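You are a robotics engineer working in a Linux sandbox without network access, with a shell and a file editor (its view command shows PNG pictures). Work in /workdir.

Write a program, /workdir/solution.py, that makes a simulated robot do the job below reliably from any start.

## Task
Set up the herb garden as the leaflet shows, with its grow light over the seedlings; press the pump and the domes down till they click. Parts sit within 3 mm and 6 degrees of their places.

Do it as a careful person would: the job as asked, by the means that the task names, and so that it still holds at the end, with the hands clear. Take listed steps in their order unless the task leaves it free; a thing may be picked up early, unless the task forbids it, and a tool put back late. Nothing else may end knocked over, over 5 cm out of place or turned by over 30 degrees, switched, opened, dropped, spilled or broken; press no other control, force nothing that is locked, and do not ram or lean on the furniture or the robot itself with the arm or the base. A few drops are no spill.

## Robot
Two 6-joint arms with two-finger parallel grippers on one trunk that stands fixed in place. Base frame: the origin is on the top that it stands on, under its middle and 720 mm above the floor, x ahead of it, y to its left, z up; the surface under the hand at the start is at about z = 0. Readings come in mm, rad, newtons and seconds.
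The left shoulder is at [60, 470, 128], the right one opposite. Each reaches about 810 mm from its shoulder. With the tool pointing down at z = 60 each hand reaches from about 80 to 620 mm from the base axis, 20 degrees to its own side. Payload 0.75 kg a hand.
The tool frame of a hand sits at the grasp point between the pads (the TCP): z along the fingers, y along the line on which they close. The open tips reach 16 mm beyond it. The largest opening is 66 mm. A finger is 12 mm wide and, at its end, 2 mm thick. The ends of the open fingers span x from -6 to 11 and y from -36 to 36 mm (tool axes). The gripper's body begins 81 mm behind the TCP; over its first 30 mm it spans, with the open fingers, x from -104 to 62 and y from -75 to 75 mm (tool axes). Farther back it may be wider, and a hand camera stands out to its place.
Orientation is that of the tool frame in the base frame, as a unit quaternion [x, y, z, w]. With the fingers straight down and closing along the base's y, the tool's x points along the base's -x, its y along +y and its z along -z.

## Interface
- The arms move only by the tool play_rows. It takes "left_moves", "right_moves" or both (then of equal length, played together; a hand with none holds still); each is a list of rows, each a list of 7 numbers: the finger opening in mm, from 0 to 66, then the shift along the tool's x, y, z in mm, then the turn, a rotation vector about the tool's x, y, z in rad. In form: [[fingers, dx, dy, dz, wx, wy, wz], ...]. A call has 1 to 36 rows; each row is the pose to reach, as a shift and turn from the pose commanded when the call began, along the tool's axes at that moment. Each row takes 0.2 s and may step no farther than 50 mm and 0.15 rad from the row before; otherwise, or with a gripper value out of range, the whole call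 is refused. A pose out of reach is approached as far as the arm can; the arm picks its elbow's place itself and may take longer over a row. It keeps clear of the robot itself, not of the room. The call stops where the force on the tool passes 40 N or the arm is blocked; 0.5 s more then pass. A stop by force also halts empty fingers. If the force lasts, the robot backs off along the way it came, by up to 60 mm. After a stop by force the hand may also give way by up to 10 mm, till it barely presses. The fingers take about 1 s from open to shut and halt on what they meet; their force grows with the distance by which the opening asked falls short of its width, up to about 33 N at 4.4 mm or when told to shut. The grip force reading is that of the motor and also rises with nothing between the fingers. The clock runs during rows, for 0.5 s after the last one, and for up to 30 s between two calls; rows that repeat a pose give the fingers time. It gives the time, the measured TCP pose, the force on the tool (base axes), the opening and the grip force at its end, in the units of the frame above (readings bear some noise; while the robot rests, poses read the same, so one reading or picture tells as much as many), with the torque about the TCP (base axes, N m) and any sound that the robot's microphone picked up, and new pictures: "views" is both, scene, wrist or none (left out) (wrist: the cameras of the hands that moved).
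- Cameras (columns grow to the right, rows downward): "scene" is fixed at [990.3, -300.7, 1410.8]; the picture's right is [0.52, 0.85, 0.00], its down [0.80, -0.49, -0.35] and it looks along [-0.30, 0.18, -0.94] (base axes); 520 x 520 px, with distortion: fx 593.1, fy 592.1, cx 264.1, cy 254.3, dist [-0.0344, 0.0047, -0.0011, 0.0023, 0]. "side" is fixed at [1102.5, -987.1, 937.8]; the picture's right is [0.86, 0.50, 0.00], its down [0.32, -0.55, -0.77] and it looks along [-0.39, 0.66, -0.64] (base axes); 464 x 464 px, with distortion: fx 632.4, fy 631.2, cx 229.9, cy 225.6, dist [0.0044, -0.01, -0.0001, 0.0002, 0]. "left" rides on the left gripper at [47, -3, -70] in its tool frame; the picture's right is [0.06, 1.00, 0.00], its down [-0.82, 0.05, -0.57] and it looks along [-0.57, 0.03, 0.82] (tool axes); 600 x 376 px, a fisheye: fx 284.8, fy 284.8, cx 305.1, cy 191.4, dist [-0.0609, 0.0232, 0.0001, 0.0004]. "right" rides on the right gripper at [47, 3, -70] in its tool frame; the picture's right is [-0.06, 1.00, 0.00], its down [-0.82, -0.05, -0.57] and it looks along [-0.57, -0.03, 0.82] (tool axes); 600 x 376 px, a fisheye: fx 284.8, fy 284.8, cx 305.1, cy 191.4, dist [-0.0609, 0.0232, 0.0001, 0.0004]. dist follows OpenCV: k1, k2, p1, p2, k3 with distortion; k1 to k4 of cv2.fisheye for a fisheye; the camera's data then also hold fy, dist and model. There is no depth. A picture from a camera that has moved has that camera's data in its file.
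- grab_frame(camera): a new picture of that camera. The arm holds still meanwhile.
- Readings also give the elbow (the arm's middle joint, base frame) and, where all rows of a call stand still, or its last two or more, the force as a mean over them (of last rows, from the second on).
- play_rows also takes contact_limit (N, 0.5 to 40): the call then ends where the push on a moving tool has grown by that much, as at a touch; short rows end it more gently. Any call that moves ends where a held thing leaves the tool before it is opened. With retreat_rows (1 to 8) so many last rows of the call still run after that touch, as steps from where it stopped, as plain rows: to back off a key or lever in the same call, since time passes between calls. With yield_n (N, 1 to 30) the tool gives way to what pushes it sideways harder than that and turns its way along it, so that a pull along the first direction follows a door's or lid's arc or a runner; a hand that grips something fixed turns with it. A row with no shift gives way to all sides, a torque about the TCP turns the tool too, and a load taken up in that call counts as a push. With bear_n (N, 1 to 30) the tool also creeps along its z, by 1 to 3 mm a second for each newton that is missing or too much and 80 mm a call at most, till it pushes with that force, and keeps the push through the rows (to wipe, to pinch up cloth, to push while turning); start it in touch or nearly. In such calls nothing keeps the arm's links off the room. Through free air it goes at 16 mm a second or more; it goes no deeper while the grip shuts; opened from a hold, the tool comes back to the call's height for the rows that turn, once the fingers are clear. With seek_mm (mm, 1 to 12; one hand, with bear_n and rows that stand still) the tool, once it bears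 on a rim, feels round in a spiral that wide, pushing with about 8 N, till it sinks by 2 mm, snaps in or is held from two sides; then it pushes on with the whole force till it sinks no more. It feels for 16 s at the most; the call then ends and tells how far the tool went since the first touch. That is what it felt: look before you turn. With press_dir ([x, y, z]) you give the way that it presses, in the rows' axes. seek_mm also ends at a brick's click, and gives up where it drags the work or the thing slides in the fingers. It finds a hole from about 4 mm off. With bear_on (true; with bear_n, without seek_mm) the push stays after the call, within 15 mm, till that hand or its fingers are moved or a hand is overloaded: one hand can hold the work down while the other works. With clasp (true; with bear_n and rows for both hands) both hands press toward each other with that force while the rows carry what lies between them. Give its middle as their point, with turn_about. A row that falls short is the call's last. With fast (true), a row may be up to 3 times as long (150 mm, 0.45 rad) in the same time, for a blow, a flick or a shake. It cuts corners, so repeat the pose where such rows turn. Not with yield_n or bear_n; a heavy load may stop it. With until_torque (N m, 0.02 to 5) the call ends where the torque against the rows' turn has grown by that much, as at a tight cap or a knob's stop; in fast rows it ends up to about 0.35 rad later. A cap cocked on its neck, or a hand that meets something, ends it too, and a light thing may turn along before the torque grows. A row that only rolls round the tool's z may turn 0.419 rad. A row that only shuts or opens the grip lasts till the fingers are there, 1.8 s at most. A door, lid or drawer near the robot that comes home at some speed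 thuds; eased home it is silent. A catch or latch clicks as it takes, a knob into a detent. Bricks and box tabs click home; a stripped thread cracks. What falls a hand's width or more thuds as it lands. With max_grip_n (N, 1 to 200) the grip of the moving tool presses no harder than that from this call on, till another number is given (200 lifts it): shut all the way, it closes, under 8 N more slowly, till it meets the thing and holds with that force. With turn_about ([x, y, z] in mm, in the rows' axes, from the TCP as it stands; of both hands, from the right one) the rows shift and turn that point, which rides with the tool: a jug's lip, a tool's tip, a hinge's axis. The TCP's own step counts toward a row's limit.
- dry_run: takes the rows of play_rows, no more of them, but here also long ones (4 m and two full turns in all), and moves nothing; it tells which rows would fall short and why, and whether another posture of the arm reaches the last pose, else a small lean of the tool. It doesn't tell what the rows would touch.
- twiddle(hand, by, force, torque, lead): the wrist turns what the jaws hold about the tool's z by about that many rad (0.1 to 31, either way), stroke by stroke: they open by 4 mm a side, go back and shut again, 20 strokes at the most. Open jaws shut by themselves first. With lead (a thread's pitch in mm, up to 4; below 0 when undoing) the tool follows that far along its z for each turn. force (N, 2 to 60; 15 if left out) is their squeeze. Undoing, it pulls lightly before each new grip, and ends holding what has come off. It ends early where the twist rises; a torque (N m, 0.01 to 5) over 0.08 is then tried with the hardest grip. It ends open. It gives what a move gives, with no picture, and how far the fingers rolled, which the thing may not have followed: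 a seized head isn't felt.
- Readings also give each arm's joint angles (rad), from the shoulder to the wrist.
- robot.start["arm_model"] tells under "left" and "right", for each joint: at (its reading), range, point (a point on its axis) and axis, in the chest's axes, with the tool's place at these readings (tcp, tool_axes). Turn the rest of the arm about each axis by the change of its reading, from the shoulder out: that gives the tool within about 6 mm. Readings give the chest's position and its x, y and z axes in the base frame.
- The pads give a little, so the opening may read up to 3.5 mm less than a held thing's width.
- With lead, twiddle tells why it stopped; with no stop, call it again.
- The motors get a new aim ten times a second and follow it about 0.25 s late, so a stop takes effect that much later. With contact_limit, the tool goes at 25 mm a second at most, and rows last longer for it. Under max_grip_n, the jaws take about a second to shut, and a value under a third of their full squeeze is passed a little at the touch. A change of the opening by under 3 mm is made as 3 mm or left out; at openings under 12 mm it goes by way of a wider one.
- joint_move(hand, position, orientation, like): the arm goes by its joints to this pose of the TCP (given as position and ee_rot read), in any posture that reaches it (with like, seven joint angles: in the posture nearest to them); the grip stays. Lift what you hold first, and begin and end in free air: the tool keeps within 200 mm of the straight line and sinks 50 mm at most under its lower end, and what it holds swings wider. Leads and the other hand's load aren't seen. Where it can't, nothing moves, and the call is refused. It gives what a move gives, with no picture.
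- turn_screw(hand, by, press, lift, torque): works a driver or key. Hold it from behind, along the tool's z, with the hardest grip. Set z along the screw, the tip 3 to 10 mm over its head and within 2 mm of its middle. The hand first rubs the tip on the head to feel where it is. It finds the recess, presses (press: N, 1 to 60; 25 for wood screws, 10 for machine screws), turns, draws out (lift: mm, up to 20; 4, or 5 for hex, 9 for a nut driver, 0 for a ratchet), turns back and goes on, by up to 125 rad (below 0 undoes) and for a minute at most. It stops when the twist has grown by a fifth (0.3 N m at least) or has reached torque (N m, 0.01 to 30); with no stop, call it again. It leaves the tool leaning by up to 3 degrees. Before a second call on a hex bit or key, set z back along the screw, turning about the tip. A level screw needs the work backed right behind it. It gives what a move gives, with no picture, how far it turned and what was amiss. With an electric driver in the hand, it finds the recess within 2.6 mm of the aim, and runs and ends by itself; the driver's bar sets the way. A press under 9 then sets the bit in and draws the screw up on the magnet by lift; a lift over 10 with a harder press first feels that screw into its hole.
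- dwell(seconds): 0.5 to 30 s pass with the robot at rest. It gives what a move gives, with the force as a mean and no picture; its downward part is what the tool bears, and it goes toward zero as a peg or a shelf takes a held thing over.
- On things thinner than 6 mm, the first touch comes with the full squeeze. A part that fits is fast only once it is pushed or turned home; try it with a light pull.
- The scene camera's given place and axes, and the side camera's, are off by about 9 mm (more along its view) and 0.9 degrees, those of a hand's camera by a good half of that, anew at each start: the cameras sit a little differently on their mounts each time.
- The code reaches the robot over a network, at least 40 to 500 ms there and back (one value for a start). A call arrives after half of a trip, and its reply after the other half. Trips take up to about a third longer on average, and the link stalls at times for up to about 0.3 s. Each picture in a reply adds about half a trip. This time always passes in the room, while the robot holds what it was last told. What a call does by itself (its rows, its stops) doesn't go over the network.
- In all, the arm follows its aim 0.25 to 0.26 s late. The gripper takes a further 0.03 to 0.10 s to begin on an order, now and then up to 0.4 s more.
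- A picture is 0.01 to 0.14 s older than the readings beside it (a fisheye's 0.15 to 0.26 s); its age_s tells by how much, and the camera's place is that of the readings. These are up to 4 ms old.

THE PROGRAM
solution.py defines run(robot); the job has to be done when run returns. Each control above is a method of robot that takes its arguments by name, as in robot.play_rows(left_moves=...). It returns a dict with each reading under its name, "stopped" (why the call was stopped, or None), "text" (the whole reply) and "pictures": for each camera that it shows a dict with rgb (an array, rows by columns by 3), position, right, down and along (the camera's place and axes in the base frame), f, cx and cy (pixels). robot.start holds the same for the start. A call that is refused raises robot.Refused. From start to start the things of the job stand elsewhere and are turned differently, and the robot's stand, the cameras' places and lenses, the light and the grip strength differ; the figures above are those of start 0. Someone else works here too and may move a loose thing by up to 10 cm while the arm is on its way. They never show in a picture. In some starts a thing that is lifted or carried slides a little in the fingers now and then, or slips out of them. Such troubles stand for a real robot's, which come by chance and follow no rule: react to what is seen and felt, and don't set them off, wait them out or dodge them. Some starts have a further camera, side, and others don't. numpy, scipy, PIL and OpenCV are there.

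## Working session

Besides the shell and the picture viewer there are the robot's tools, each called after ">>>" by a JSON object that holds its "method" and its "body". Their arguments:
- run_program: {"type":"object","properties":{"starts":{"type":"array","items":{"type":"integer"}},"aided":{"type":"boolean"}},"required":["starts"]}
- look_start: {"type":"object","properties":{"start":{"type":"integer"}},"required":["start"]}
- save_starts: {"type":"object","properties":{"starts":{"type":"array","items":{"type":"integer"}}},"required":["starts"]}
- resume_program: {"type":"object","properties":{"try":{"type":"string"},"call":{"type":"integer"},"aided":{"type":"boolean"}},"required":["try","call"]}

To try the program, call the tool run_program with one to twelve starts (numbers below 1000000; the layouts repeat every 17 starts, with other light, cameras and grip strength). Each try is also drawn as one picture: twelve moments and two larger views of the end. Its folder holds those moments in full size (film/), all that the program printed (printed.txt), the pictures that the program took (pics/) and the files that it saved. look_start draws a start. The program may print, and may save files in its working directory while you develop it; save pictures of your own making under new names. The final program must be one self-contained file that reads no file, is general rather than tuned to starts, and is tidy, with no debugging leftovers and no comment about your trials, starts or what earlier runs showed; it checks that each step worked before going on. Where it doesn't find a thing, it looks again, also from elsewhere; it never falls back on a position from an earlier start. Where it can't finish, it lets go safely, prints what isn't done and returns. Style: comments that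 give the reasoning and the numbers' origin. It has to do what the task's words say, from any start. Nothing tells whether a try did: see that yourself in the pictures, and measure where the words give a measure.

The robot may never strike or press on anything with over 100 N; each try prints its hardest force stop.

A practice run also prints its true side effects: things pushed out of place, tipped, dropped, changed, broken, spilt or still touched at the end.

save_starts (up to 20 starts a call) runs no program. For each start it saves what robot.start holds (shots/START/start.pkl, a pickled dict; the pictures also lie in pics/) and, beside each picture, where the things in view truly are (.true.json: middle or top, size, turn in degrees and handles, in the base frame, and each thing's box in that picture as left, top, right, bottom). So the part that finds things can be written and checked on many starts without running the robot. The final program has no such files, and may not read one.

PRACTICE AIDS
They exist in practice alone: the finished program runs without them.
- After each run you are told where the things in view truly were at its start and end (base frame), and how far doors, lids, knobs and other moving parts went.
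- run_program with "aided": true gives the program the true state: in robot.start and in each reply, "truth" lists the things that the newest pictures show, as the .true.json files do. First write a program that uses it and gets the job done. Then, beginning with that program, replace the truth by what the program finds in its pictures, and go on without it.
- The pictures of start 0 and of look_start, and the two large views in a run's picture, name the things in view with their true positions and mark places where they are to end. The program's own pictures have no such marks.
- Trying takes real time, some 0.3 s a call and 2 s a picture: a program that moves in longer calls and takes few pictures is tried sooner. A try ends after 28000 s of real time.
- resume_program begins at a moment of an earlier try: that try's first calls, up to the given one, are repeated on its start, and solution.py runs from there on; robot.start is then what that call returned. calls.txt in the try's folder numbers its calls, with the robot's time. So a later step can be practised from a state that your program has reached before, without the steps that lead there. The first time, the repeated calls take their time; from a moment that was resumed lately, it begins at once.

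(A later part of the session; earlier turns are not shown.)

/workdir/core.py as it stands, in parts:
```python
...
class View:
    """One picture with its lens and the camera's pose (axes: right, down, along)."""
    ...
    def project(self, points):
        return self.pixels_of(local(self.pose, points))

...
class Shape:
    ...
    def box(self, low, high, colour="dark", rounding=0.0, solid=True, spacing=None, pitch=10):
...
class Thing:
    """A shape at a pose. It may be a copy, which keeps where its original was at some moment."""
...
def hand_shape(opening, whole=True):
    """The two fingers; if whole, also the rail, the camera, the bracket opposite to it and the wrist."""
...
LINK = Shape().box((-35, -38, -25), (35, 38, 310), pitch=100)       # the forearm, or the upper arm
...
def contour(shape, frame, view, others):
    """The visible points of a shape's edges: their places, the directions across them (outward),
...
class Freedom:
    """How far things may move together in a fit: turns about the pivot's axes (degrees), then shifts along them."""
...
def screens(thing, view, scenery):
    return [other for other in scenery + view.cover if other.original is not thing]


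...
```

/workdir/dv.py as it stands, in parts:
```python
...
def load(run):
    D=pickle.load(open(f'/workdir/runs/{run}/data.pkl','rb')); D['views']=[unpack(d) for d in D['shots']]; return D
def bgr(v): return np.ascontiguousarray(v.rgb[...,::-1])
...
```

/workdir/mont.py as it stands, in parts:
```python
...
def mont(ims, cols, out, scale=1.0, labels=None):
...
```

```bash
cd /workdir; cat src/90_job.py; cat e5.py dev.py dv.py lg.sh build.py
```

```text
# --------------------------------------------------------------------- the job

CLICKS = ("pump", "dome")
DROPPED_IN = ("pot", "seedling")        # they taper, and so find their own middle
# Where a part that sticks at the mouth is tried next (mm): the fits leave about a millimetre of play.
TAPS = [np.zeros(3)] * 2 + [radius * rot_z(angle * DEG) @ X for radius, angles in ((1.3, (0, 180, 90, 270)), (2.4, (45, 225, 135, 315)))
                            for angle in angles]


def only(grasp, width):
    return grasp[None], np.array([width]), np.zeros(1)


class Gardener(Watcher):
    """Takes the parts one by one and puts them into the tank."""

    def __init__(self, robot):
        super().__init__(robot)
        self.seats = {}         # where each part in the garden belongs, in the tank's frame
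        self.measured_by = None

    # ------------------------------------------------------------ taking

    def plan(self, part, seat):
        """The arm and grasp with which to take a part, the part's next stop, and the cost of the whole way.
        The stop is None for the garden, else a pose with the arm and grasp, if any, that take the part over there."""
        grasps = grasps_of(part.kind)
        start, end = Station(self, part, part.pose, grasps), Station(self, part, self.tank.pose @ seat, grasps, final=True)
        legs, cost = plan_for(self, part, self.tank, start, end)
        passing = part.kind in BALANCE and cost > 2 * LEG + 1 and hand_over_for(self, part, start, end)
        if passing and passing[-1] < cost + 2:
            (side, grasp, twin), taker, frame, cost = passing
            stop = frame, (start.grasps[taker[1]], start.widths[taker[1]])
        elif legs:
            _, (side, grasp, twin), station, _ = legs[0]
            stop = None if station is end else (station.pose, None)
        else:
            return None
        return self.arms[SIDES[side]], (twins_of(part.kind)[twin] @ start.grasps[grasp], start.widths[grasp]), stop, cost

    def grip(self, arm, part, grasp, width):
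        """Measure a part, come at it, look once more and close the fingers on it."""
        planned = part.pose
        arm.fingers(opening_for(width))
        views = self.inspect(arm, part)
        if norm(twist_to(planned, part.pose)[:3] * (1 - np.abs(part.pose[:3, 2]) * (part.kind in ROUND))) > 12 * DEG:
            raise Trouble(f"the {part.kind} lies otherwise than it seemed")
        self.go(arm, joints_for(arm.side, part.pose @ grasp @ BACKED))
        if not self.refit(part, views + [self.look(arm)], FINE):
            raise Trouble(f"the {part.kind} has moved")
        arm.settle(part.pose @ grasp @ BACKED, 1.5)
        arm.straight(part.pose @ grasp @ pose(-3 * Z), step=8)
        arm.settle(part.pose @ grasp, 0.8)
        arm.width = width
        arm.fingers(0, max_grip_n=SQUEEZE[part.kind])
        if not arm.holds():
            arm.fingers(opening_for(width))
            arm.straight(arm.tool @ BACKED)
            raise Trouble(f"the fingers missed the {part.kind}")
        # The closing fingers have drawn the part to their middle.
        in_hand = inverse(arm.tool) @ part.pose
        arm.held, arm.in_hand = part, shifted(in_hand, -(in_hand @ grasp)[1, 3] * Y)

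    def let_go(self, arm, opening):
        arm.held = None
        arm.fingers(opening)

    def in_hand_freedom(self, arm):
        """Between the pads a part slides, and turns round the line on which they close; a long one also droops."""
        droop = 4 if arm.held.kind in BALANCE else 1.5
        return Freedom([arm.held], arm.tool @ pose(CONTACT), [droop, 6, droop, 2, 0.5, 2])

    def check_hold(self, arm):
        """See how the part sits in the hand."""
        if not arm.holds():
            raise Trouble(f"the {arm.held.kind} has slipped out")
        part, view = arm.held, self.look(arm)
        fit([self.in_hand_freedom(arm)], [view], self.scenery, COARSE[1:], 0.01)
        arm.in_hand = inverse(arm.tool) @ part.pose

    def station_for(self, arm, frame, final=False):
        """How the held part, as it really sits in the hand, can be brought to a pose: its twin and the station's cost."""
        station = Station(self, arm.held, frame, only(inverse(arm.in_hand), arm.width), final)
        entry = station.choose(arm.side)
        return (twins_of(arm.held.kind)[entry[2]], station.costs[entry]) if entry else (None, np.inf)

    def hand_over(self, giver, frame, grasp, width):
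        part, taker = giver.held, self.other(giver)
        self.go(giver, joints_for(giver.side, frame @ inverse(giver.in_hand)))
        self.check_hold(giver)
        self.grip(taker, part, grasp, width)
        self.let_go(giver, opening_for(giver.width))
        giver.straight(giver.tool @ BACKED)
        self.park(giver)
        self.check_hold(taker)

    def set_down(self, arm, frames):
        """Put the held part on the table, at the first of these poses that the hand can manage or else anywhere."""
        part = arm.held
        spare = (spot.pose for anywhere in (False, True)
                 for spot in spots_for(self, part, self.tank, only(inverse(arm.in_hand), arm.width), anywhere))
        for frame in itertools.chain(frames, spare):
            twin, _ = self.station_for(arm, frame)
            if twin is not None:
                break
        else:
            raise Trouble(f"no place to set the {part.kind} down")
        frame = frame @ twin
        self.go(arm, joints_for(arm.side, shifted(frame, LIFT * Z) @ inverse(arm.in_hand)))
        self.check_hold(arm)
        goal = frame @ inverse(arm.in_hand)
        arm.settle(shifted(goal, (BOARD + 4) * Z), 1.5)
        arm.lower(shifted(goal, -14 * Z), 3.5)
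        self.let_go(arm, opening_for(arm.width))
        arm.straight(arm.tool @ BACKED)

    # --------------------------------------------------------- putting in

    def measure_garden(self, arm):
        self.measured_by = None
        self.inspect(arm, self.tank)
        self.measured_by = arm

    def host(self, kind, seat):
        """The pot onto which a dome goes."""
        pots = [thing for thing in self.garden if thing.kind == "pot" and kind == "dome"]
        return min(pots, key=lambda pot: norm(self.seats[pot][:3, 3] - seat[:3, 3]), default=None)

    def target(self, kind, seat):
        """The pose for a part in the base frame. A dome's follows its pot, which has some play in the deck."""
        frame, host = self.tank.pose @ seat, self.host(kind, seat)
        if host:
            frame[:2, 3] = apply(host.pose, 50 * Z)[:2]
        return frame

    def sight(self, arm, seat, watching):
        """Measure the held part and the garden in the same pictures. The hand's own camera can't tell
        distances along its view, so the other hand's camera, if it is watching, looks from the side."""
        if not arm.holds():
            raise Trouble(f"the {arm.held.kind} has slipped out")
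        part, host, views = arm.held, self.host(arm.held.kind, seat), [self.look(arm)]
        freedoms = [Freedom(self.garden, pose(apply(self.tank.pose, RIM * Z)), [0.2, 0.2, 1, 2, 2, 1]), self.in_hand_freedom(arm)]
        if watching:
            views.append(self.look(self.other(arm)))
            still = Freedom(self.garden + [part], part.pose, [0.01] * 6)
            views[1].pose, = fit([still], views[1:], self.scenery, COARSE[:4], 3)
        if host:
            freedoms.append(Freedom([host], host.pose @ pose(45 * Z), [0.5, 0.5, 0.01, 0.7, 0.7, 0.5]))
        fit(freedoms, views, self.scenery, FINE, [0.01, 1.5][:len(views)])
        arm.in_hand = inverse(arm.tool) @ part.pose
        if not borne_out(self.tank):
            self.measured_by = None
            raise Trouble("the tank has moved")

    def watch(self, arm, seat):
        """Bring the other hand's camera to where it sees the held part meet its place; tells whether that worked."""
        part, goal = arm.held, self.target(arm.held.kind, seat)
        tool = goal @ inverse(arm.in_hand)
        ghosts = [Thing("unknown", piece.pose, piece.shape) for frame in (tool, tool @ BACKED, shifted(tool, GATES[part.kind][-1] * Z))
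                  for piece in arm_pieces(arm.side, joints_for(arm.side, frame), arm.width + PLAY) if not np.isnan(piece.pose).any()]
        foot = part.shape.corners[part.shape.corners[:, 2] < 1]
        points = apply(shifted(goal, GATES[part.kind][-1] * Z), foot)
        own = types.SimpleNamespace(place=(tool @ arm.camera)[:3, 3])
        with self.keeping_off(ghosts):
            deep = points[:, 2].max() < self.table + RIM
            return len(self.study(self.other(arm), part, points, 150 + 60 * (part.kind == "deck"), 1, [own], 0.5 if deep else 1.0)) > 1

    def insert(self, arm, seat):
        """Put the held part into its place and let it go."""
        part, kind = arm.held, arm.held.kind
        if self.measured_by is not arm:
            self.measure_garden(arm)
        twin, _ = self.station_for(arm, self.target(kind, seat), final=True)
        if twin is None:
            raise Misfit(f"the {kind} can't go in as it is held")
        seat = seat @ twin

        def tool_at(height, offset=0):
            return shifted(self.target(kind, seat), height * Z + offset) @ inverse(arm.in_hand)

        # A first look is taken from over the whole garden, in case that has been moved.
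        top = max(thing.corners[:, 2].max() for thing in self.garden) - self.target(kind, seat)[2, 3]
        self.go(arm, raised(arm.side, joints_for(arm.side, tool_at(GATES[kind][0])), top + 20 - GATES[kind][0]))
        self.check_hold(arm)
        self.sight(arm, seat, False)
        self.go(arm, joints_for(arm.side, tool_at(GATES[kind][0])))
        watching = kind not in DROPPED_IN and self.watch(arm, seat)
        try:
            for gate in GATES[kind]:
                if not arm.lower(tool_at(gate + 2), 12):
                    raise Trouble(f"the {kind} catches on its way down")
                for _ in range(3):
                    self.sight(arm, seat, watching)
                    miss = norm(apply(inverse(arm.tool) @ tool_at(gate), apply(arm.in_hand, 0 * Z)) - arm.in_hand[:3, 3])
                    arm.settle(tool_at(gate), 0.4)
                    if miss < 3:
                        break
            if kind in DROPPED_IN:
                arm.lower(tool_at(lift_for(kind, inverse(arm.in_hand), arm.width)), 12)
            else:
                for offset in TAPS:
                    arm.settle(tool_at(gate, offset), 0.4)
                    if self.seat_home(arm, tool_at(0, offset), gate):
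                        break
                    arm.straight(tool_at(gate + 1), step=6)
                    self.sight(arm, seat, watching)
                else:
                    raise Misfit(f"the {kind} won't go in")
            self.let_go(arm, arm.width + PLAY)
            self.garden.append(part)
            self.seats[part] = seat
            part.pose = self.target(kind, seat)
        finally:
            arm.straight(arm.tool @ BACKED if kind == "light" and not arm.held
                         else shifted(arm.tool, (tool_at(GATES[kind][0])[2, 3] - arm.tool[2, 3]) * Z), step=9)
        self.park(self.other(arm))

    def seat_home(self, arm, goal, gate):
        """Lower the held part from its last gate till it bears; press it if it has to click. Tells whether it is home."""
        clicks = arm.clicks
        if arm.lower(shifted(goal, (gate - 12) * Z), 4) and (gate < 16 or arm.lower(shifted(goal, 4 * Z), 10)):
            arm.lower(shifted(goal, -10 * Z), 3.5)
        left = arm.tool[2, 3] - goal[2, 3]
        if arm.held.kind not in CLICKS:
            return left < min(gate - 5.5, 5)
        if left < 8:
            self.press(arm, goal, arm.held.centre, clicks)
        return arm.clicks > clicks

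    def press(self, arm, goal, point, clicks):
        """Push straight down, harder and harder, till there is a click."""
        try:
            for force in (6, 10, 14, 18, 22, 25, 28):
                if arm.clicks == clicks:
                    arm.push(joints_for(arm.side, shifted(goal, (arm.tool[2, 3] - goal[2, 3]) * Z)), point, -force * Z)
            arm.push(arm.q, point, 0 * Z)
        except Stopped:
            pass        # the robot's own limit of 40 N, friction included, has ended the push

    def seated(self, arm, part):
        """Whether a part that was let go sits within the task's 3 mm and 6 degrees."""
        views = []
        for _ in range(2):
            views = self.study(arm, part, some_points(part)[some_points(part)[:, 2] > self.table + (RIM if len(self.garden) > 3 else 0)], 140 + 0.5 * part.radius, 2, views)
            fit([Freedom(self.garden, pose(apply(self.tank.pose, RIM * Z)), [0.3, 0.3, 2, 3, 3, 2]),
                 Freedom([part], pose(part.centre), [3, 3, 3, 2, 2, 3])], views, self.scenery, COARSE[1:])
            self.measured_by = arm
            seat = self.tank.pose @ self.seats[part]
            if borne_out(part) and norm(part.centre - apply(seat, part.middle)) < 3 and turn_between(part.kind, part.pose, seat) < 6 * DEG:
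                return True
        return False

    # ------------------------------------------------------------ the whole

    def bring(self, part, seat):
        """Take a part one stop further on its way; tells whether it is now in its place."""
        plan = self.plan(part, seat)
        if plan is None:
            raise Trouble(f"no way to take the {part.kind}")
        arm, grasp, stop, _ = plan
        self.park(self.other(arm))
        inserter = arm if stop is None else stop[1] and self.other(arm)
        if inserter is arm and self.measured_by is not arm:
            self.measure_garden(arm)
        self.grip(arm, part, *grasp)
        self.origin = part.pose
        arm.straight(shifted(arm.tool, LIFT * Z), step=8)
        self.check_hold(arm)
        if not inserter:
            self.set_down(arm, [stop[0], self.origin])
            return False
        if inserter is not arm:
            self.hand_over(arm, stop[0], *stop[1])
        self.insert(inserter, seat)
        return True

    def recover(self, part, trouble):
        """After a step has failed: free the hand, and find the part if it is gone."""
        arm = self.holder(part)
        if arm and not arm.holds():
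            self.let_go(arm, OPEN if arm.tool[2, 3] > self.table + RIM + 30 else arm.width)
            self.find_again(part)
        elif arm:
            self.park(self.other(arm))
            self.set_down(arm, [self.origin])

    def install(self, kind, seat):
        for attempt in range(10):
            loose = [thing for thing in self.things if thing.kind == kind and thing not in self.garden]
            # A part that lies needs a slanting hand at the tank, for which there is more room early on.
            loose.sort(key=lambda thing: (thing is not self.begun, thing.pose[2, 2] > 0.9, norm(thing.centre - self.tank.centre)))
            part = self.begun = next((thing for thing in loose[:-1] if self.plan(thing, seat)), loose[-1])
            try:
                if self.bring(part, seat):
                    self.seated(next(arm for arm in self.arms.values() if arm is self.measured_by), part)
                    return
            except Lost:
                raise
            except Trouble as trouble:
                print(f"{trouble}; trying again")
                self.recover(part, trouble)
        raise Trouble(f"the {kind} could not be put in")

    def work(self):
        """The leaflet's steps, in their order."""
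        self.begun = None
        self.survey()
        for kind, place in (("float", TUBE), ("pump", 0 * X), ("deck", 0 * X)):
            self.install(kind, pose(place + LEVEL[kind] * Z))
        for kind in ("pot", "seedling", "dome"):
            # The hole furthest from the parts comes first, so that no part is carried over another.
            supply = np.mean([thing.centre for thing in self.things if thing.kind == kind], 0)
            for x in sorted(HOLES, key=lambda x: -norm(apply(self.tank.pose, x * X) - supply)):
                self.install(kind, pose(x * X + LEVEL[kind] * Z))
        self.install("light", pose(SOCKET + LEVEL["light"] * Z))
        for arm in self.arms.values():
            self.park(arm)


def run(robot):
    gardener = Gardener(robot)
    try:
        gardener.work()
    except Trouble as trouble:
        print("Not finished:", trouble)
import copy, json, re
STATE=dict(calls=0,n=0,depth=0,t=0.0)
RESUME=None   # path of a checkpoint
STOP_AFTER=99
class Spy:
    def __init__(s,robot): s.r=robot; s.start=robot.start; s.Refused=robot.Refused; s.truth={}
    def _done(s,rep):
        STATE['calls']+=1; STATE['t']=rep.get('time_s',STATE['t'])
        if rep.get('truth'): s.truth=rep['truth']
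        return rep
    def grab_frame(s,**k): return s._done(s.r.grab_frame(**k))
    def play_rows(s,**k):
        rep=s._done(s.r.play_rows(**k))
        extra=[l for l in rep['text'].split('\n') if not re.match(r'(time_s|left_|right_|chest)',l) and l.strip()]
        if extra or rep['stopped']: L('  REPLY',rep['stopped'],extra)
        return rep
def L(*a): log('%4d %4.0f'%(STATE['calls'],STATE['t']),' '*STATE['depth']+' '.join(map(str,a)))
def brief(a):
    if isinstance(a,Arm): return a.side[0].upper()
    if isinstance(a,Thing): return '%s%s'%(a.kind,a.centre.round(1))
    if isinstance(a,np.ndarray): return str(a[:3,3].round(1)) if a.shape==(4,4) else str(a.round(1)) if a.size<7 else '..'
    if isinstance(a,View): return 'v%d'%a.n
    if isinstance(a,(list,tuple)): return '['+' '.join(map(brief,a))+']'
    if isinstance(a,(float,np.floating)): return '%.2f'%a
    return str(a) if isinstance(a,(int,str,bool,np.bool_,Exception,type(None))) else '?'
def traced(cls,name,after=None,enter=True):
    f=getattr(cls,name)
    def g(self,*a,**k):
        if enter: L(name,*map(brief,a))
        STATE['depth']+=1
        try: r=f(self,*a,**k)
        except Exception as e: L('!!',name,repr(e)); raise
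        finally: STATE['depth']-=1
        if after: L('='+name,after(self,r,*a))
        return r
    setattr(cls,name,g)
def light_view(v):
    d={k:x for k,x in v.__dict__.items() if k not in('cache','rgb','cover')}
    d['cover']=[(c.kind,c.pose,getattr(c.shape,'key',None),id(c.original)) for c in v.cover]
    return d
_hs=hand_shape
def hand_shape(o,whole=True):
    s=_hs(o,whole); s.key=(o,whole); return s
_fit=fit
def fit(freedoms,views,scenery,reaches,slack=0.7):
    things=list({t:0 for f in freedoms for t in f.things}); before={t:t.pose for t in things+scenery}
    r=_fit(freedoms,views,scenery,reaches,slack)
    if STATE.get('quiet'): return r
    STATE['n']+=1
    with open('fits.pkl','ab') as f:
        pickle.dump(dict(n=STATE['n'],calls=STATE['calls'],views=[light_view(v) for v in views],things={id(t):(t.kind,p,t.pose) for t,p in before.items()},scenery=[id(t) for t in scenery],
            freedoms=[([id(t) for t in fr.things],fr.pivot,fr.spread) for fr in freedoms],reaches=reaches,slack=slack,cams=r,truth=STATE['spy'].truth),f)
    heads=list({fr.things[0]:0 for fr in freedoms})
    L('fit#%d'%STATE['n'],[v.n for v in views],' | '.join('%s %.2f%s d%s r%s'%(t.kind,t.support,np.round(t.supports,1),(t.centre-apply(before[t],t.middle)).round(1),(twist_to(before[t],t.pose)[:3]/DEG).round(1)) for t in heads))
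    return r
_search=search
def search(kind,volume,scenery):
    STATE['quiet']=True
    try: t=_search(kind,volume,scenery)
    finally: STATE['quiet']=False
    L('search',kind,t and '%s %.2f up %.2f'%(t.centre.round(),t.support,t.pose[2,2])); return t
_look=Watcher.look
def look(self,arm):
    v=_look(self,arm); v.n=STATE['calls']; os.makedirs('v',exist_ok=True); cv2.imwrite('v/%d.png'%v.n,v.rgb[...,::-1]); return v
Watcher.look=look
def off(G,part,seat):
    F=inverse(G.tank.pose@seat)@part.pose
    return 'off %s tilt %s'%(F[:3,3].round(1),(turn_of(F[:3,:3])/DEG).round(1))
for n in 'survey inspect find_again bring set_down hand_over insert recover measure_garden'.split(): traced(Gardener,n)
traced(Gardener,'grip',lambda G,r,arm,part,g,w:'opening %.1f lean %.0f'%(arm.opening,angle_between(arm.tool[:3,2],-Z)/DEG))
traced(Gardener,'plan',lambda G,r,*a:brief(r),False)
traced(Gardener,'watch',lambda G,r,*a:r,False)
traced(Gardener,'sight',lambda G,r,arm,seat,w:off(G,arm.held,seat)+' w %.1f'%arm.opening,False)
traced(Gardener,'seat_home',lambda G,r,arm,goal,gate:'%s left %s'%(r,(arm.tool[:3,3]-goal[:3,3]).round(1)))
traced(Gardener,'seated',lambda G,r,arm,part:'%s %s'%(r,off(G,part,G.seats[part])))
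traced(Arm,'lower',lambda A,r,goal,st:'%s %s F%s'%(r,(A.tool[:3,3]-goal[:3,3]).round(1),A.reply[A.side+'_ft_force']),False)
traced(Arm,'push',lambda A,r,q,p,f:'%s %s F%s'%(f[2],(A.tool[:3,3]).round(1),A.reply[A.side+'_ft_force']),False)
_install=Gardener.install
def install(self,kind,seat):
    k=STATE['step']=STATE.get('step',0)+1
    if k<STATE.get('skip',0): return
    if k>STOP_AFTER: raise Trouble('dev stop')
    r=self.robot; self.robot=None; keep=[(a,a.reply) for a in self.arms.values()]
    for a in self.arms.values(): a.robot=None; a.reply={}
    with open('cp%d.pkl'%k,'wb') as f: Pk(f).dump(dict(G={n:x for n,x in self.__dict__.items() if n!='survey'},calls=STATE['calls'],step=k))
    self.robot=r
    for a,rep in keep: a.robot=r; a.reply=rep
    L('######## step',k,kind,'cpu %.0f'%time.process_time()); _install(self,kind,seat)
Gardener.install=install
class Pk(pickle.Pickler):
    def reducer_override(s,o): return (eval,(o.__name__,)) if isinstance(o,type) and o.__name__ in('Thing','Shape','Arm','View') else NotImplemented
def run(robot):
    tm=watchdog(5400); spy=STATE['spy']=Spy(robot)
    try:
        if RESUME:
            C=pickle.load(open(RESUME,'rb')); G=Gardener.__new__(Gardener); G.__dict__.update(C['G']); G.robot=spy
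            for t in G.things:
                if t.kind in SHAPES: t.shape=SHAPES[t.kind]
            for a in G.arms.values(): a.robot=spy
            STATE.update(calls=C['calls'],skip=C['step']); G.survey=lambda:None
        else: G=Gardener(spy)
        G.work(); print('DONE')
    except Exception as e:
        log(traceback.format_exc()); print('END',repr(e)[:100])
    L('cpu',time.process_time())
    tm.cancel()
# ---- development harness
import os, pickle, sys, threading, time, traceback
np.set_printoptions(linewidth=200, suppress=True, precision=2)
cv2.setNumThreads(1)
LOG = None
def log(*a):
    print(*a, file=LOG, flush=True)
def watchdog(sec):
    global LOG
    LOG = open('log.txt', 'w')
    tm = threading.Timer(sec, lambda: (log('WATCHDOG'), os._exit(3))); tm.daemon = True; tm.start()
    return tm
def pack(view):
    d = {k: v for k, v in view.__dict__.items() if k not in ('cache', 'rgb')}
    d['png'] = cv2.imencode('.png', view.rgb)[1]
    return d
def unpack(d):
    v = View.__new__(View); v.__dict__.update({k: x for k, x in d.items() if k != 'png'}); v.rgb = cv2.imdecode(d['png'], 1); v.cache = {}
    return v
from core import *
exec(open('/workdir/dev.py').read())
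from mont import mont
def load(run):
    D=pickle.load(open(f'/workdir/runs/{run}/data.pkl','rb')); D['views']=[unpack(d) for d in D['shots']]; return D
def bgr(v): return np.ascontiguousarray(v.rgb[...,::-1])
def plane(v,F,x0,x1,y0,y1,res,grid=10,label=True):
    """picture warped onto the xy plane of frame F; x right, y up"""
    xs=np.arange(x0,x1,1/res); ys=np.arange(y1,y0,-1/res); G=np.stack([*np.meshgrid(xs,ys),np.zeros((len(ys),len(xs)))],-1)
    p=v.project(apply(F,G)).astype(np.float32); im=cv2.remap(bgr(v),p[...,0],p[...,1],cv2.INTER_CUBIC)
    if grid:
        o=im.copy()
        for x in np.arange(np.ceil(x0/grid)*grid,x1,grid):
            u=int(round((x-x0)*res)); o[:,min(u,o.shape[1]-1)]=(255,255,0)
            if label: cv2.putText(im,'%g'%x,(u+1,im.shape[0]-3),0,.35,(0,255,255)); cv2.putText(o,'%g'%x,(u+1,im.shape[0]-3),0,.35,(0,255,255))
        for y in np.arange(np.ceil(y0/grid)*grid,y1,grid):
            u=int(round((y1-y)*res)); o[min(u,o.shape[0]-1)]=(255,255,0)
            if label: cv2.putText(im,'%g'%y,(1,u-2),0,.35,(0,255,255)); cv2.putText(o,'%g'%y,(1,u-2),0,.35,(0,255,255))
        im=cv2.addWeighted(im,.7,o,.3,0)
    return im
def zoom(v,P,size=45,out=380,up=Z,gamma=1):
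    """virtual pinhole view centred on P"""
    a=unit(v.place-P); r=unit(np.cross(up,a)); im=plane(v,pose(P,np.array([r,np.cross(a,r),a]).T),-size,size,-size,size,out/2/size,0)
    return (255*(im/255.)**gamma).astype(np.uint8)
def T(D,name): return [t for t in D['truth'] if name in t['name']]
def relocate(D,E):
    for v in D['views']:
        v.cover=[]; v.cast=np.array([-.05,0])
        if v.name in SIDES:
            v.tool=forward(v.name,v.q+E[v.name][:6]); v.pose=v.tool@twisted(D['mounts'][v.name],E[v.name][6:])
            v.cover=[Thing('hand',v.tool,hand_shape(round(v.opening),False))]
def load9(run):
    D=load(run); V=D['views']
    for v in V:
        v.tool=forward(v.name,v.q+D['errors'][v.name][:6]); v.pose=v.tool@twisted(D['mounts'][v.name],D['errors'][v.name][6:])
        v.cover=[Thing('hand',v.tool,hand_shape(round(v.opening),False))]
    for s in SIDES:
        c=colour_cast([v for v in V if v.name==s])
        for v in V:
            if v.name==s: v.cast=c
    return D,V
def overlay(v,things,scenery=None,scale=1,im=None):
    im=bgr(v).copy() if im is None else im
    if scale!=1: im=cv2.resize(im,None,fx=scale,fy=scale,interpolation=cv2.INTER_CUBIC)
    for t in things:
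        p,_,_,al=contour(t.shape,t.pose,v,[o for o in (scenery or things) if o is not t]+v.cover)
        for u,a in zip((v.project(p)+.5)*scale-.5,al): cv2.circle(im,tuple(np.round(u*16).astype(int)),12 if scale>1 else 8,(255,0,255) if a else (0,0,255),-1,cv2.LINE_AA,4)
    return im
#!/bin/bash
# lg.sh RUN [from] [to]: log without noise
grep -v 'REPLY None \["\(left\|right\) joints allow[^,]*, [^,]*\]"\]$' runs/$1/log.txt | sed 's/"\(left\|right\) joints allow[^"]*",\? \?//' | awk -v a=${2:-0} -v b=${3:-99999} '$1+0>=a && $1+0<=b && $1 ~ /^[0-9]+$/' | cut -c1-${W:-200}
import glob,sys
src=''.join(open(f).read() for f in sorted(glob.glob('/workdir/src/*.py')))
open('/workdir/core.py','w').write(src)
if len(sys.argv)>1:
    dev='' if sys.argv[1]=='final' else '\n\n'+open('/workdir/dev.py').read()+('' if sys.argv[1]=='dev' else '\n\n'+open(sys.argv[1]).read())
    open('/workdir/solution.py','w').write(src+dev)
```

View /workdir/start0/pics/000_scene.png

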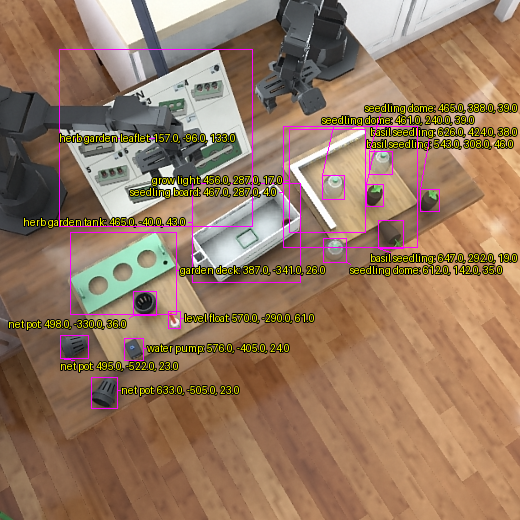

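```bash
cd /workdir; ls runs/010_start5 runs/010_start5/film | head -40; ./lg.sh 010_start5 100 9999 | head -150
```

```text
runs/010_start5:
calls.txt
cp1.pkl
cp2.pkl
film
film.png
fits.pkl
log.txt
pics
printed.txt
solution.py
v

runs/010_start5/film:
00_0s.png
01_24s.png
02_56s.png
03_87s.png
04_115s.png
05_150s.png
06_211s.png
07_266s.png
08_330s.png
09_410s.png
10_508s.png
11_620s.png
 100  242  measure_garden L
 100  242   inspect L tank[483.8  81.9  45.6]
 104  250    fit#5 [102, 104] tank 0.77[0.8 0.8] d[ 0.6  1.4 -0.5] r[-0.1 -0.1 -0.1]
 104  250  grip L float[346.8  56.6  55.3] [ -1.   -1.  104.3] 7.20
 105  252   inspect L float[346.8  56.6  55.3]
 110  266    fit#6 [107, 110] float 0.89[0.9 0.9] d[ 1.6 -2.5 -1. ] r[-0.  -0.5 -0.1]
 112  270   fit#7 [107, 110, 112] float 0.91[0.9 0.9 1. ] d[ 0.3 -0.   0.2] r[-0.  -0.5  0.1]
 117  279  =grip opening 6.9 lean 8
 119  281  fit#8 [119] float 0.88[0.9] d[0.2 0.3 0.5] r[-0.1 -0.4 -0. ]
 119  281  insert L [103. -33.   3.]
 121  285   fit#9 [121] float 0.85[0.9] d[-0.2  0.2  0.4] r[-0.2 -0.1 -0. ]
 122  285    fit#10 [122] tank 0.85[0.9] d[ 2.2 -1.7  0.7] r[-0.1 -0.  -0.1] | float 0.86[0.9] d[-0.2  0.1  0.4] r[-0.2 -0.1 -0. ]
 122  285   =sight off [  2.9   1.5 110.2] tilt [-0.6  0.9  0. ] w 6.9
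 125  294   =watch True
 126  296   =lower True [ 0.1  0.2 -0.3] F[16.9, -9.2, 6.1]
 128  296    fit#11 [128] tank 0.63[0.7] d[-0.  0.  0.] r[ 0.  0. -0.]
 128  296    fit#12 [127, 128] tank 0.76[0.8 0.8] d[-1.1  0.5  0.2] r[-0.   0.   0.1] | float 0.91[1.  0.9] d[-0.  -0.1 -0.8] r[-0.1  0.   0. ]
 128  296   =sight off [-1.1 -1.3 40.7] tilt [ 0.   0.1 -0. ] w 6.9
 137  310   =lower True [-0.6  0.7 -2. ] F[-0.8, 0.6, -2.1]
 139  310    fit#13 [139] tank 0.65[0.7] d[-0.  0.  0.] r[ 0.  0. -0.]
 139  310    fit#14 [138, 139] tank 0.72[0.8 0.7] d[ 0.  -0.2  0.8] r[-0.1 -0.  -0.1] | float 0.90[1.  0.9] d[ 0.9 -0.4 -1.2] r[ 0.3  0.8 -0. ]
 139  310   =sight off [ 1.1  0.4 27.1] tilt [ 0.7 -0.7  0.1] w 6.9
 145  319   seat_home L [541.1 189.3 111.4] 29
 149  325    =lower True [-0.6 -0.3  0.8] F[-0.5, 0.7, -1.4]
 151  328    =lower True [ 0.2 -0.2  0.5] F[8.8, -4.9, 1.5]
 154  333    =lower False [ 1.5 -0.8 12.2] F[11.2, -6.9, 9.9]
 154  333   =seat_home True left [ 1.5 -0.8  2.2]
 157  341 seated L float[540.2 190.2  59.2]
 161  350  fit#15 [159, 161] tank 0.81[0.8 1. ] d[-0.4 -0.  -0.8] r[-0.1  0.   0. ] | float 0.81[0.9 0.9] d[-0.2 -0.9  2.2] r[-0.   0.   0.1]
 165  362  fit#16 [159, 161, 163, 165] tank 0.80[0.8 1.  0.9 0.6] d[-0.7 -0.1  0.1] r[-0.1 -0.  -0.1] | float 0.84[0.9 0.9 0.9 1. ] d[-0.8 -0.3 -0.3] r[-0.   0.6 -0. ]
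 165  362 =seated False off [-0.8  0.7  3. ] tilt [ 0.5 -0.3  0.2]
 165  362 ######## step 2 pump cpu 18
 165  362 bring pump[ 614.9 -271.8   23.2] [0. 0. 3.]
 165  362  =plan [R [[ 4.5 -0.  25.1] ?] [[347.2  56.    3.2] None] 6.27]
 166  367  grip R pump[ 614.9 -271.8   23.2] [ 4.5 -0.  25.1] ?
 167  369   inspect R pump[ 614.9 -271.8   23.2]
 171  378    fit#17 [169, 171] pump 0.91[0.9 1. ] d[-1.3  0.   0.8] r[ 0.2 -0.4  0.1]
 173  382   fit#18 [169, 171, 173] pump 0.93[1.  1.  0.9] d[-0.1 -0.4  0.3] r[ 0.  -0.1  0. ]
 178  390  =grip opening 28.8 lean 16
 180  392  fit#19 [180] pump 0.87[1.] d[ 0.1 -0.2  0.4] r[ 0.2 -0.  -0. ]
 180  392  set_down R [[347.2  56.    3.2] [ 613.6 -272.1    8.8]]
 183  405   fit#20 [183] pump 0.86[1.] d[-0.   0.2 -1.6] r[1.2 0.5 0.2]
 190  417   =lower False [ 1.1  1.6 12.7] F[0.4, -0.5, 1.6]
 192  420 bring pump[348.3  57.7  17.4] [0. 0. 3.]
 192  420  =plan [L [[ 2.5  0.  26. ] ?] None 2.66]
 193  426  grip L pump[348.3  57.7  17.4] [ 2.5  0.  26. ] ?
 194  428   inspect L pump[348.3  57.7  17.4]
 198  438    fit#21 [196, 198] pump 0.90[0.9 1. ] d[ 1.2 -0.5 -1. ] r[-0.5 -0.3  0.1]
 200  443   fit#22 [196, 198, 200] pump 0.91[0.9 1.  1. ] d[ 0.1 -0.3 -0.2] r[-0.2  0.2  0.2]
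 205  451  =grip opening 28.8 lean 1
 207  453  fit#23 [207] pump 0.89[1.] d[ 0.5 -0.5 -0.7] r[0.1 0.2 0.2]
 207  453  insert L [0. 0. 3.]
 209  457   fit#24 [209] pump 0.90[1.] d[ 0.1 -0.1 -0.1] r[-0.1  0.   0.3]
 210  457    fit#25 [210] tank 0.82[0.9] d[ 0.7 -0.1 -0.7] r[0.  0.  0.2] | pump 0.90[1.] d[ 0. -0.  0.] r[ 0.  -0.1  0.2]
 210  457   =sight off [  5.2   8.9 123.1] tilt [ 8.7 -5.   0.3] w 28.8
 211  460   =watch False
 212  462   =lower True [-0.   0.2  1. ] F[12.3, -12.8, 2.0]
 213  462    fit#26 [213] tank 0.75[1.] d[ 0.2 -0.4 -0.1] r[-0.  -0.  -0.1] | pump 0.89[1.] d[0.1 0.  0. ] r[-0.  -0.2 -0. ]
 213  462   =sight off [-0.5  0.  25.1] tilt [ 0.4 -0.  -0.1] w 28.8
 221  472    fit#27 [221] tank 0.74[1.] d[-0.1 -0.5 -0.3] r[-0.  0.  0.] | pump 0.88[1.] d[0. 0. 0.] r[-0.1 -0.2 -0. ]
 221  472   =sight off [ 0.1 -0.  22.5] tilt [ 0.1 -0.2 -0. ] w 28.8
 222  475   =lower True [ 0.6 -0.3  1.1] F[2.5, -2.6, -0.9]
 223  475    fit#28 [223] tank 0.66[0.9] d[-0.4 -0.   0.1] r[0. 0. 0.] | pump 0.82[0.9] d[-0.   0.2  0.3] r[0.  0.1 0.3]
 223  475   =sight off [-0.1  1.1 12.3] tilt [ 0.  -0.1  0.4] w 28.8
 229  482    fit#29 [229] tank 0.66[0.9] d[ 1.  -0.1  0.1] r[ 0. -0. -0.] | pump 0.72[0.8] d[0.3 1.3 1.4] r[ 1.4 -0.5 -0.1]
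 229  482   =sight off [-1.5 -1.  10.3] tilt [ 0.2  1.5 -0.1] w 28.8
 233  488   seat_home L [487.4  91.5  30.8] 9
 235  492    =lower False [ 0.6  0.  12. ] F[-4.9, 5.1, 1.6]
 235  492   =seat_home False left [0.6 0.  9. ]
 237  493    fit#30 [237] tank 0.65[0.9] d[-0.2  0.2  0.1] r[0. 0. 0.] | pump 0.70[0.8] d[0.2 1.7 2. ] r[ 0.7 -0.1  0.5]
 237  493   =sight off [-2.6  0.1 11.9] tilt [-0.1  0.8  0.2] w 28.8
 244  503   seat_home L [487.   90.1  29. ] 9
 246  506    =lower False [ 0.3  0.2 12.5] F[13.5, -11.7, 11.5]
 246  506   =seat_home False left [0.3 0.2 9.5]
 248  508    fit#31 [248] tank 0.36[0.9] d[ 0.1 -2.5  0.2] r[-0. -0. -0.] | pump 0.58[0.7] d[0.4 1.7 2.1] r[-1.4  0.3  0.1]
 248  508    !! sight Trouble('the tank has moved')
 249  510   !! insert Trouble('the tank has moved')
 249  510  !! bring Trouble('the tank has moved')
 249  510 recover pump[486.9  97.7  37.7] the tank has moved
 249  510  set_down L [[349.7  56.9   0.7]]
 251  514   fit#32 [251] pump 0.64[0.8] d[ 0.8 -2.1 -5.1] r[-2.7 -1.1  0.4]
 256  522   =lower False [ 0.1 -0.4 18. ] F[0.9, -2.4, 2.0]
 258  525 bring pump[349.7  56.6  20.1] [0. 0. 3.]
 258  525  =plan [L [[ 2.5  0.  26. ] ?] None 2.76]
 258  525  measure_garden L
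 258  525   inspect L tank[485.7  78.1  45.5]
 262  534    fit#33 [260, 262] tank 0.83[0.8 0.9] d[-0.7  4.3 -0.2] r[0.2 0.  0.1]
 262  534  grip L pump[349.7  56.6  20.1] [ 2.5  0.  26. ] ?
 263  536   inspect L pump[349.7  56.6  20.1]
 267  546    fit#34 [265, 267] pump 0.94[1. 1.] d[ 0.7 -1.1 -3.8] r[ 0.  -0.2 -0.9]
 269  551   fit#35 [265, 267, 269] pump 0.94[1.  1.  0.9] d[-0.1 -0.4 -0.2] r[ 0.  -0.2 -0.3]
 275  560  =grip opening 28.8 lean 1
 277  562  fit#36 [277] pump 0.88[1.] d[ 0.8 -1.  -1.2] r[-0.2  0.3  0.2]
 277  562  insert L [0. 0. 3.]
 279  567   fit#37 [279] pump 0.90[1.] d[0.  0.5 0.5] r[ 0.5 -0.   0.5]
 280  567    fit#38 [280] tank 0.85[0.9] d[-0.3 -1.1 -0.1] r[-0.   0.  -0.1] | pump 0.90[1.] d[0.  0.1 0.1] r[-0.1 -0.   0.2]
 280  567   =sight off [  3.4   7.3 125.7] tilt [ 8.8 -4.6  0.5] w 28.8
 281  570   =watch False
 282  572   =lower True [ 0.8 -0.7  2.9] F[-7.4, 6.3, -3.2]
 283  572    fit#39 [283] tank 0.75[0.9] d[ 0.5 -0.6 -0.1] r[-0.  -0.  -0.1] | pump 0.88[1.] d[ 0.1  0.4 -2. ] r[ 0.  -0.1 -0. ]
 283  572   =sight off [-0.3  0.7 25. ] tilt [ 0.7 -0.1  0.1] w 28.8
 291  582    fit#40 [291] tank 0.74[1.] d[ 0.1 -0.1 -0.1] r[-0. -0. -0.] | pump 0.81[0.9] d[ 0.1  0.4 -2.8] r[-0.3 -0.1 -0. ]
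 291  582   =sight off [-0.5 -0.5 19.6] tilt [-0.1 -0.2 -0.2] w 28.8
 299  595   =lower True [-0.   0.4  0.7] F[4.1, -3.0, 0.0]
 300  595    fit#41 [300] tank 0.72[1.] d[-0.2  0.4 -0.3] r[ 0.  0. -0.] | pump 0.78[0.9] d[-0.1 -0.1 -0.2] r[ 0.2 -0.1  0.3]
 300  595   =sight off [ 0.1  0.2 11.9] tilt [0.1 0.2 0.5] w 28.8
 302  598   seat_home L [487.   92.   37.8] 9
 305  602    =lower False [ 0.2 -0.3  7.5] F[-11.3, 9.0, -2.2]
 306  604    =push -6.0 [486.5  92.1  42.4] F[-9.0, 8.5, -0.8]
 307  605    =push -10.0 [486.3  92.4  42. ] F[-6.4, 6.7, 3.8]
 308  607    =push -14.0 [486.5  92.4  42.1] F[14.5, -12.0, 16.5]
 309  608    =push -18.0 [486.6  92.3  42.1] F[-1.2, 2.1, 14.4]
 310  610       REPLY None ['heard: snap']
 310  610    =push -22.0 [486.7  92.4  41.4] F[11.9, -10.3, 21.0]
 311  612    =push -25.0 [486.9  92.5  41.4] F[-1.6, 1.3, 20.0]
 312  613    =push -28.0 [486.7  92.4  41.2] F[-9.5, 8.9, 21.2]
 313  615    =push 0.0 [486.8  92.1  41. ] F[9.1, -8.0, 0.4]
 313  615   =seat_home False left [-0.1  0.1  3.2]
 315  616    fit#42 [315] tank 0.20[0.7] d[ 0.3 -0.8  0. ] r[-0.  -0.  -0.1] | pump 0.86[1.] d[ 0.1 -0.2 -0.3] r[ 0.1 -0.  -0.2]
 315  616    !! sight Trouble('the tank has moved')
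 316  619   !! insert Trouble('the tank has moved')
 316  619  !! bring Trouble('the tank has moved')
 316  619 recover pump[485.9  96.   36.3] the tank has moved
 316  619  set_down L [[350.5  55.    0.7]]
 317  620     REPLY stopped in row 3 (left hand): the force on the tool passed its limit at 40 N (the readings are from after the stop); the commanded pose is now the measured one ['stops so far: 1, t
 317  620   !! set_down Stopped('stopped in row 3 (left hand): the force on the tool passed its limit at 40 N (the readings are from after the stop); the commanded pose is now the measured one')
 317  620  !! recover Stopped('stopped in row 3 (left hand): the force on the tool passed its limit at 40 N (the readings are from after the stop); the commanded pose is now the measured one')
 317  620 cpu 24.132341441
```

```bash
cd /workdir; cat > rp.py <<'E'
"""replay helpers for fits.pkl"""
from dv import *
def fits(run):
    out={}
    with open(f'/workdir/runs/{run}/fits.pkl','rb') as f:
        while True:
            try: d=pickle.load(f); out[d['n']]=d; d['run']=run
            except (EOFError,pickle.UnpicklingError): break
    return out
def scene(d,after=True):
    TH={i:Thing(k,b if after else a) for i,(k,a,b) in d['things'].items()}
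    V=[]
    for vd in d['views']:
        v=View.__new__(View); v.__dict__.update({k:x for k,x in vd.items() if k!='cover'}); v.cache={}
        v.rgb=cv2.imread(f"/workdir/runs/{d['run']}/v/{v.n}.png")[...,::-1].copy()
        v.cover=[Thing(k,p,hand_shape(*key) if key else LINK if k=='link' else None,TH.get(i)) for k,p,key,i in vd['cover']]
        V.append(v)
    S=[TH[i] for i in d['scenery']]
    FR=[]
    for ids,piv,sp in d['freedoms']:
        f=Freedom([TH[i] for i in ids],piv,[1]*6); f.spread=sp; FR.append(f)
    return V,S,FR
def show(d,after=True,scale=1.5,cams=True,box=None):
    V,S,FR=scene(d,after); ims=[]
    for v,c in zip(V,d['cams']):
        if after and cams: v.pose=c
        im=cv2.resize(bgr(v),None,fx=scale,fy=scale,interpolation=cv2.INTER_CUBIC)
        for t in {t for f in FR for t in f.things}:
            p,_,_,al=contour(t.shape,t.pose,v,screens(t,v,S))
            for u,a in zip((v.project(p)+.5)*scale-.5,al): cv2.circle(im,tuple(np.round(u*16).astype(int)),14,(255,0,255) if a else (0,0,255),-1,cv2.LINE_AA,4)
        if box: im=im[int(box[1]*scale):int(box[3]*scale),int(box[0]*scale):int(box[2]*scale)].copy()
        cv2.putText(im,'#%d v%d'%(d['n'],v.n),(4,16),0,.5,(0,255,255)); ims.append(im)
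    return ims
E
cat mont.py; cat > /tmp/a.py <<'E'
from rp import *
F=fits('010_start5')
ims=[]
for n in (27,29,31,32,40,42): ims+=show(F[n],scale=2,box=(160,60,460,330))
mont(ims,3,'/tmp/a.png')
E
PYTHONPATH=. python3 /tmp/a.py
```

```text
import sys, cv2, numpy as np, os
def mont(ims, cols, out, scale=1.0, labels=None):
    ims=[cv2.resize(i,None,fx=scale,fy=scale,interpolation=cv2.INTER_CUBIC) if scale!=1 else i.copy() for i in ims]
    h=max(i.shape[0] for i in ims); w=max(i.shape[1] for i in ims)
    rows=(len(ims)+cols-1)//cols
    M=np.zeros((rows*h,cols*w,3),np.uint8)
    for k,i in enumerate(ims):
        i=np.ascontiguousarray(i)
        if labels: cv2.putText(i,str(labels[k]),(4,18),0,0.6,(0,255,255),2)
        M[k//cols*h:k//cols*h+i.shape[0],k%cols*w:k%cols*w+i.shape[1]]=i
    cv2.imwrite(out,M)
if __name__=='__main__':
    out,cols,scale=sys.argv[1],int(sys.argv[2]),float(sys.argv[3])
    mont([cv2.imread(f) for f in sys.argv[4:]],cols,out,scale,[os.path.basename(f)[:-4] for f in sys.argv[4:]])Traceback (most recent call last):
  File "/tmp/a.py", line 1, in <module>
    from rp import *
  File "/workdir/rp.py", line 2, in <module>
    from dv import *
  File "/workdir/dv.py", line 1, in <module>
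    from core import *
  File "/workdir/core.py", line 10, in <module>
    import cv2
ModuleNotFoundError: No module named 'cv2'
```

View /tmp/a.png

```text
The path /tmp/a.png does not exist. Please provide a valid path.
```

View /tmp/a.png

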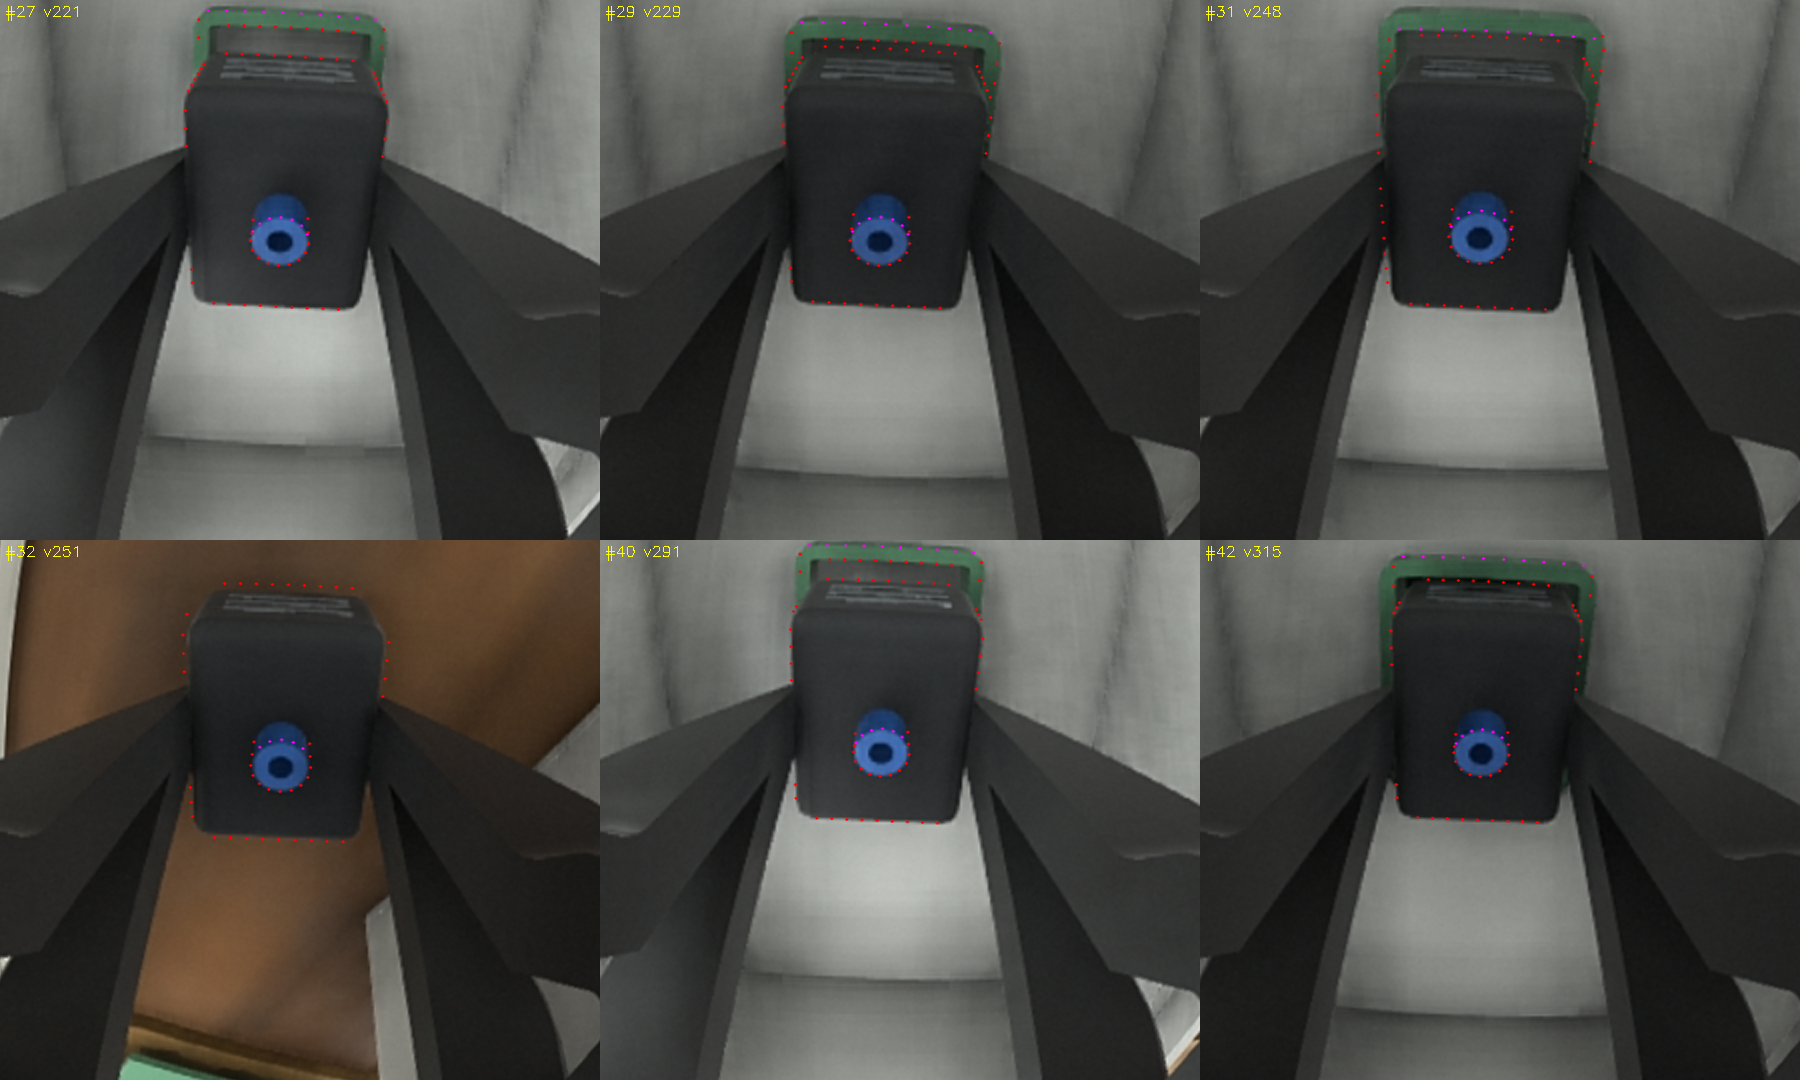

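```bash
cd /workdir; cat > /tmp/a.py <<'E'
from rp import *
for run in ('010_start5','010_start0','010_start2','010_start9'):
    F=fits(run); last={}
    print(run)
    for n,d in F.items():
        for t in d['truth']:
            if any(k in t['name'] for k in ('tank','pump','float')):
                key=t['name']; val=(t.get('middle') or t.get('top'),t['size'],t.get('turn_deg',t.get('turn')))
                if last.get(key)!=val: print(' ',n,d['calls'],key,*val) if ('tank' in key or n>13) and run=='010_start5' or 'tank' in key else None; last[key]=val
print(d['truth'][0])
E
./py /tmp/a.py
```

```text
010_start5
  1 77 herb garden tank None [278.0, 115.0, 85.0] None
010_start0
  1 77 herb garden tank None [278.0, 115.0, 85.0] None
010_start2
  1 76 herb garden tank None [278.0, 115.0, 85.0] None
010_start9
  1 76 herb garden tank None [278.0, 115.0, 85.0] None
{'name': 'herb garden tank', 'centre': [462.0, -26.0, 43.0], 'size': [278.0, 115.0, 85.0], 'yaw': 86.0, 'tilt': 0, 'foot_top_z': [0.0, 85.0]}
```

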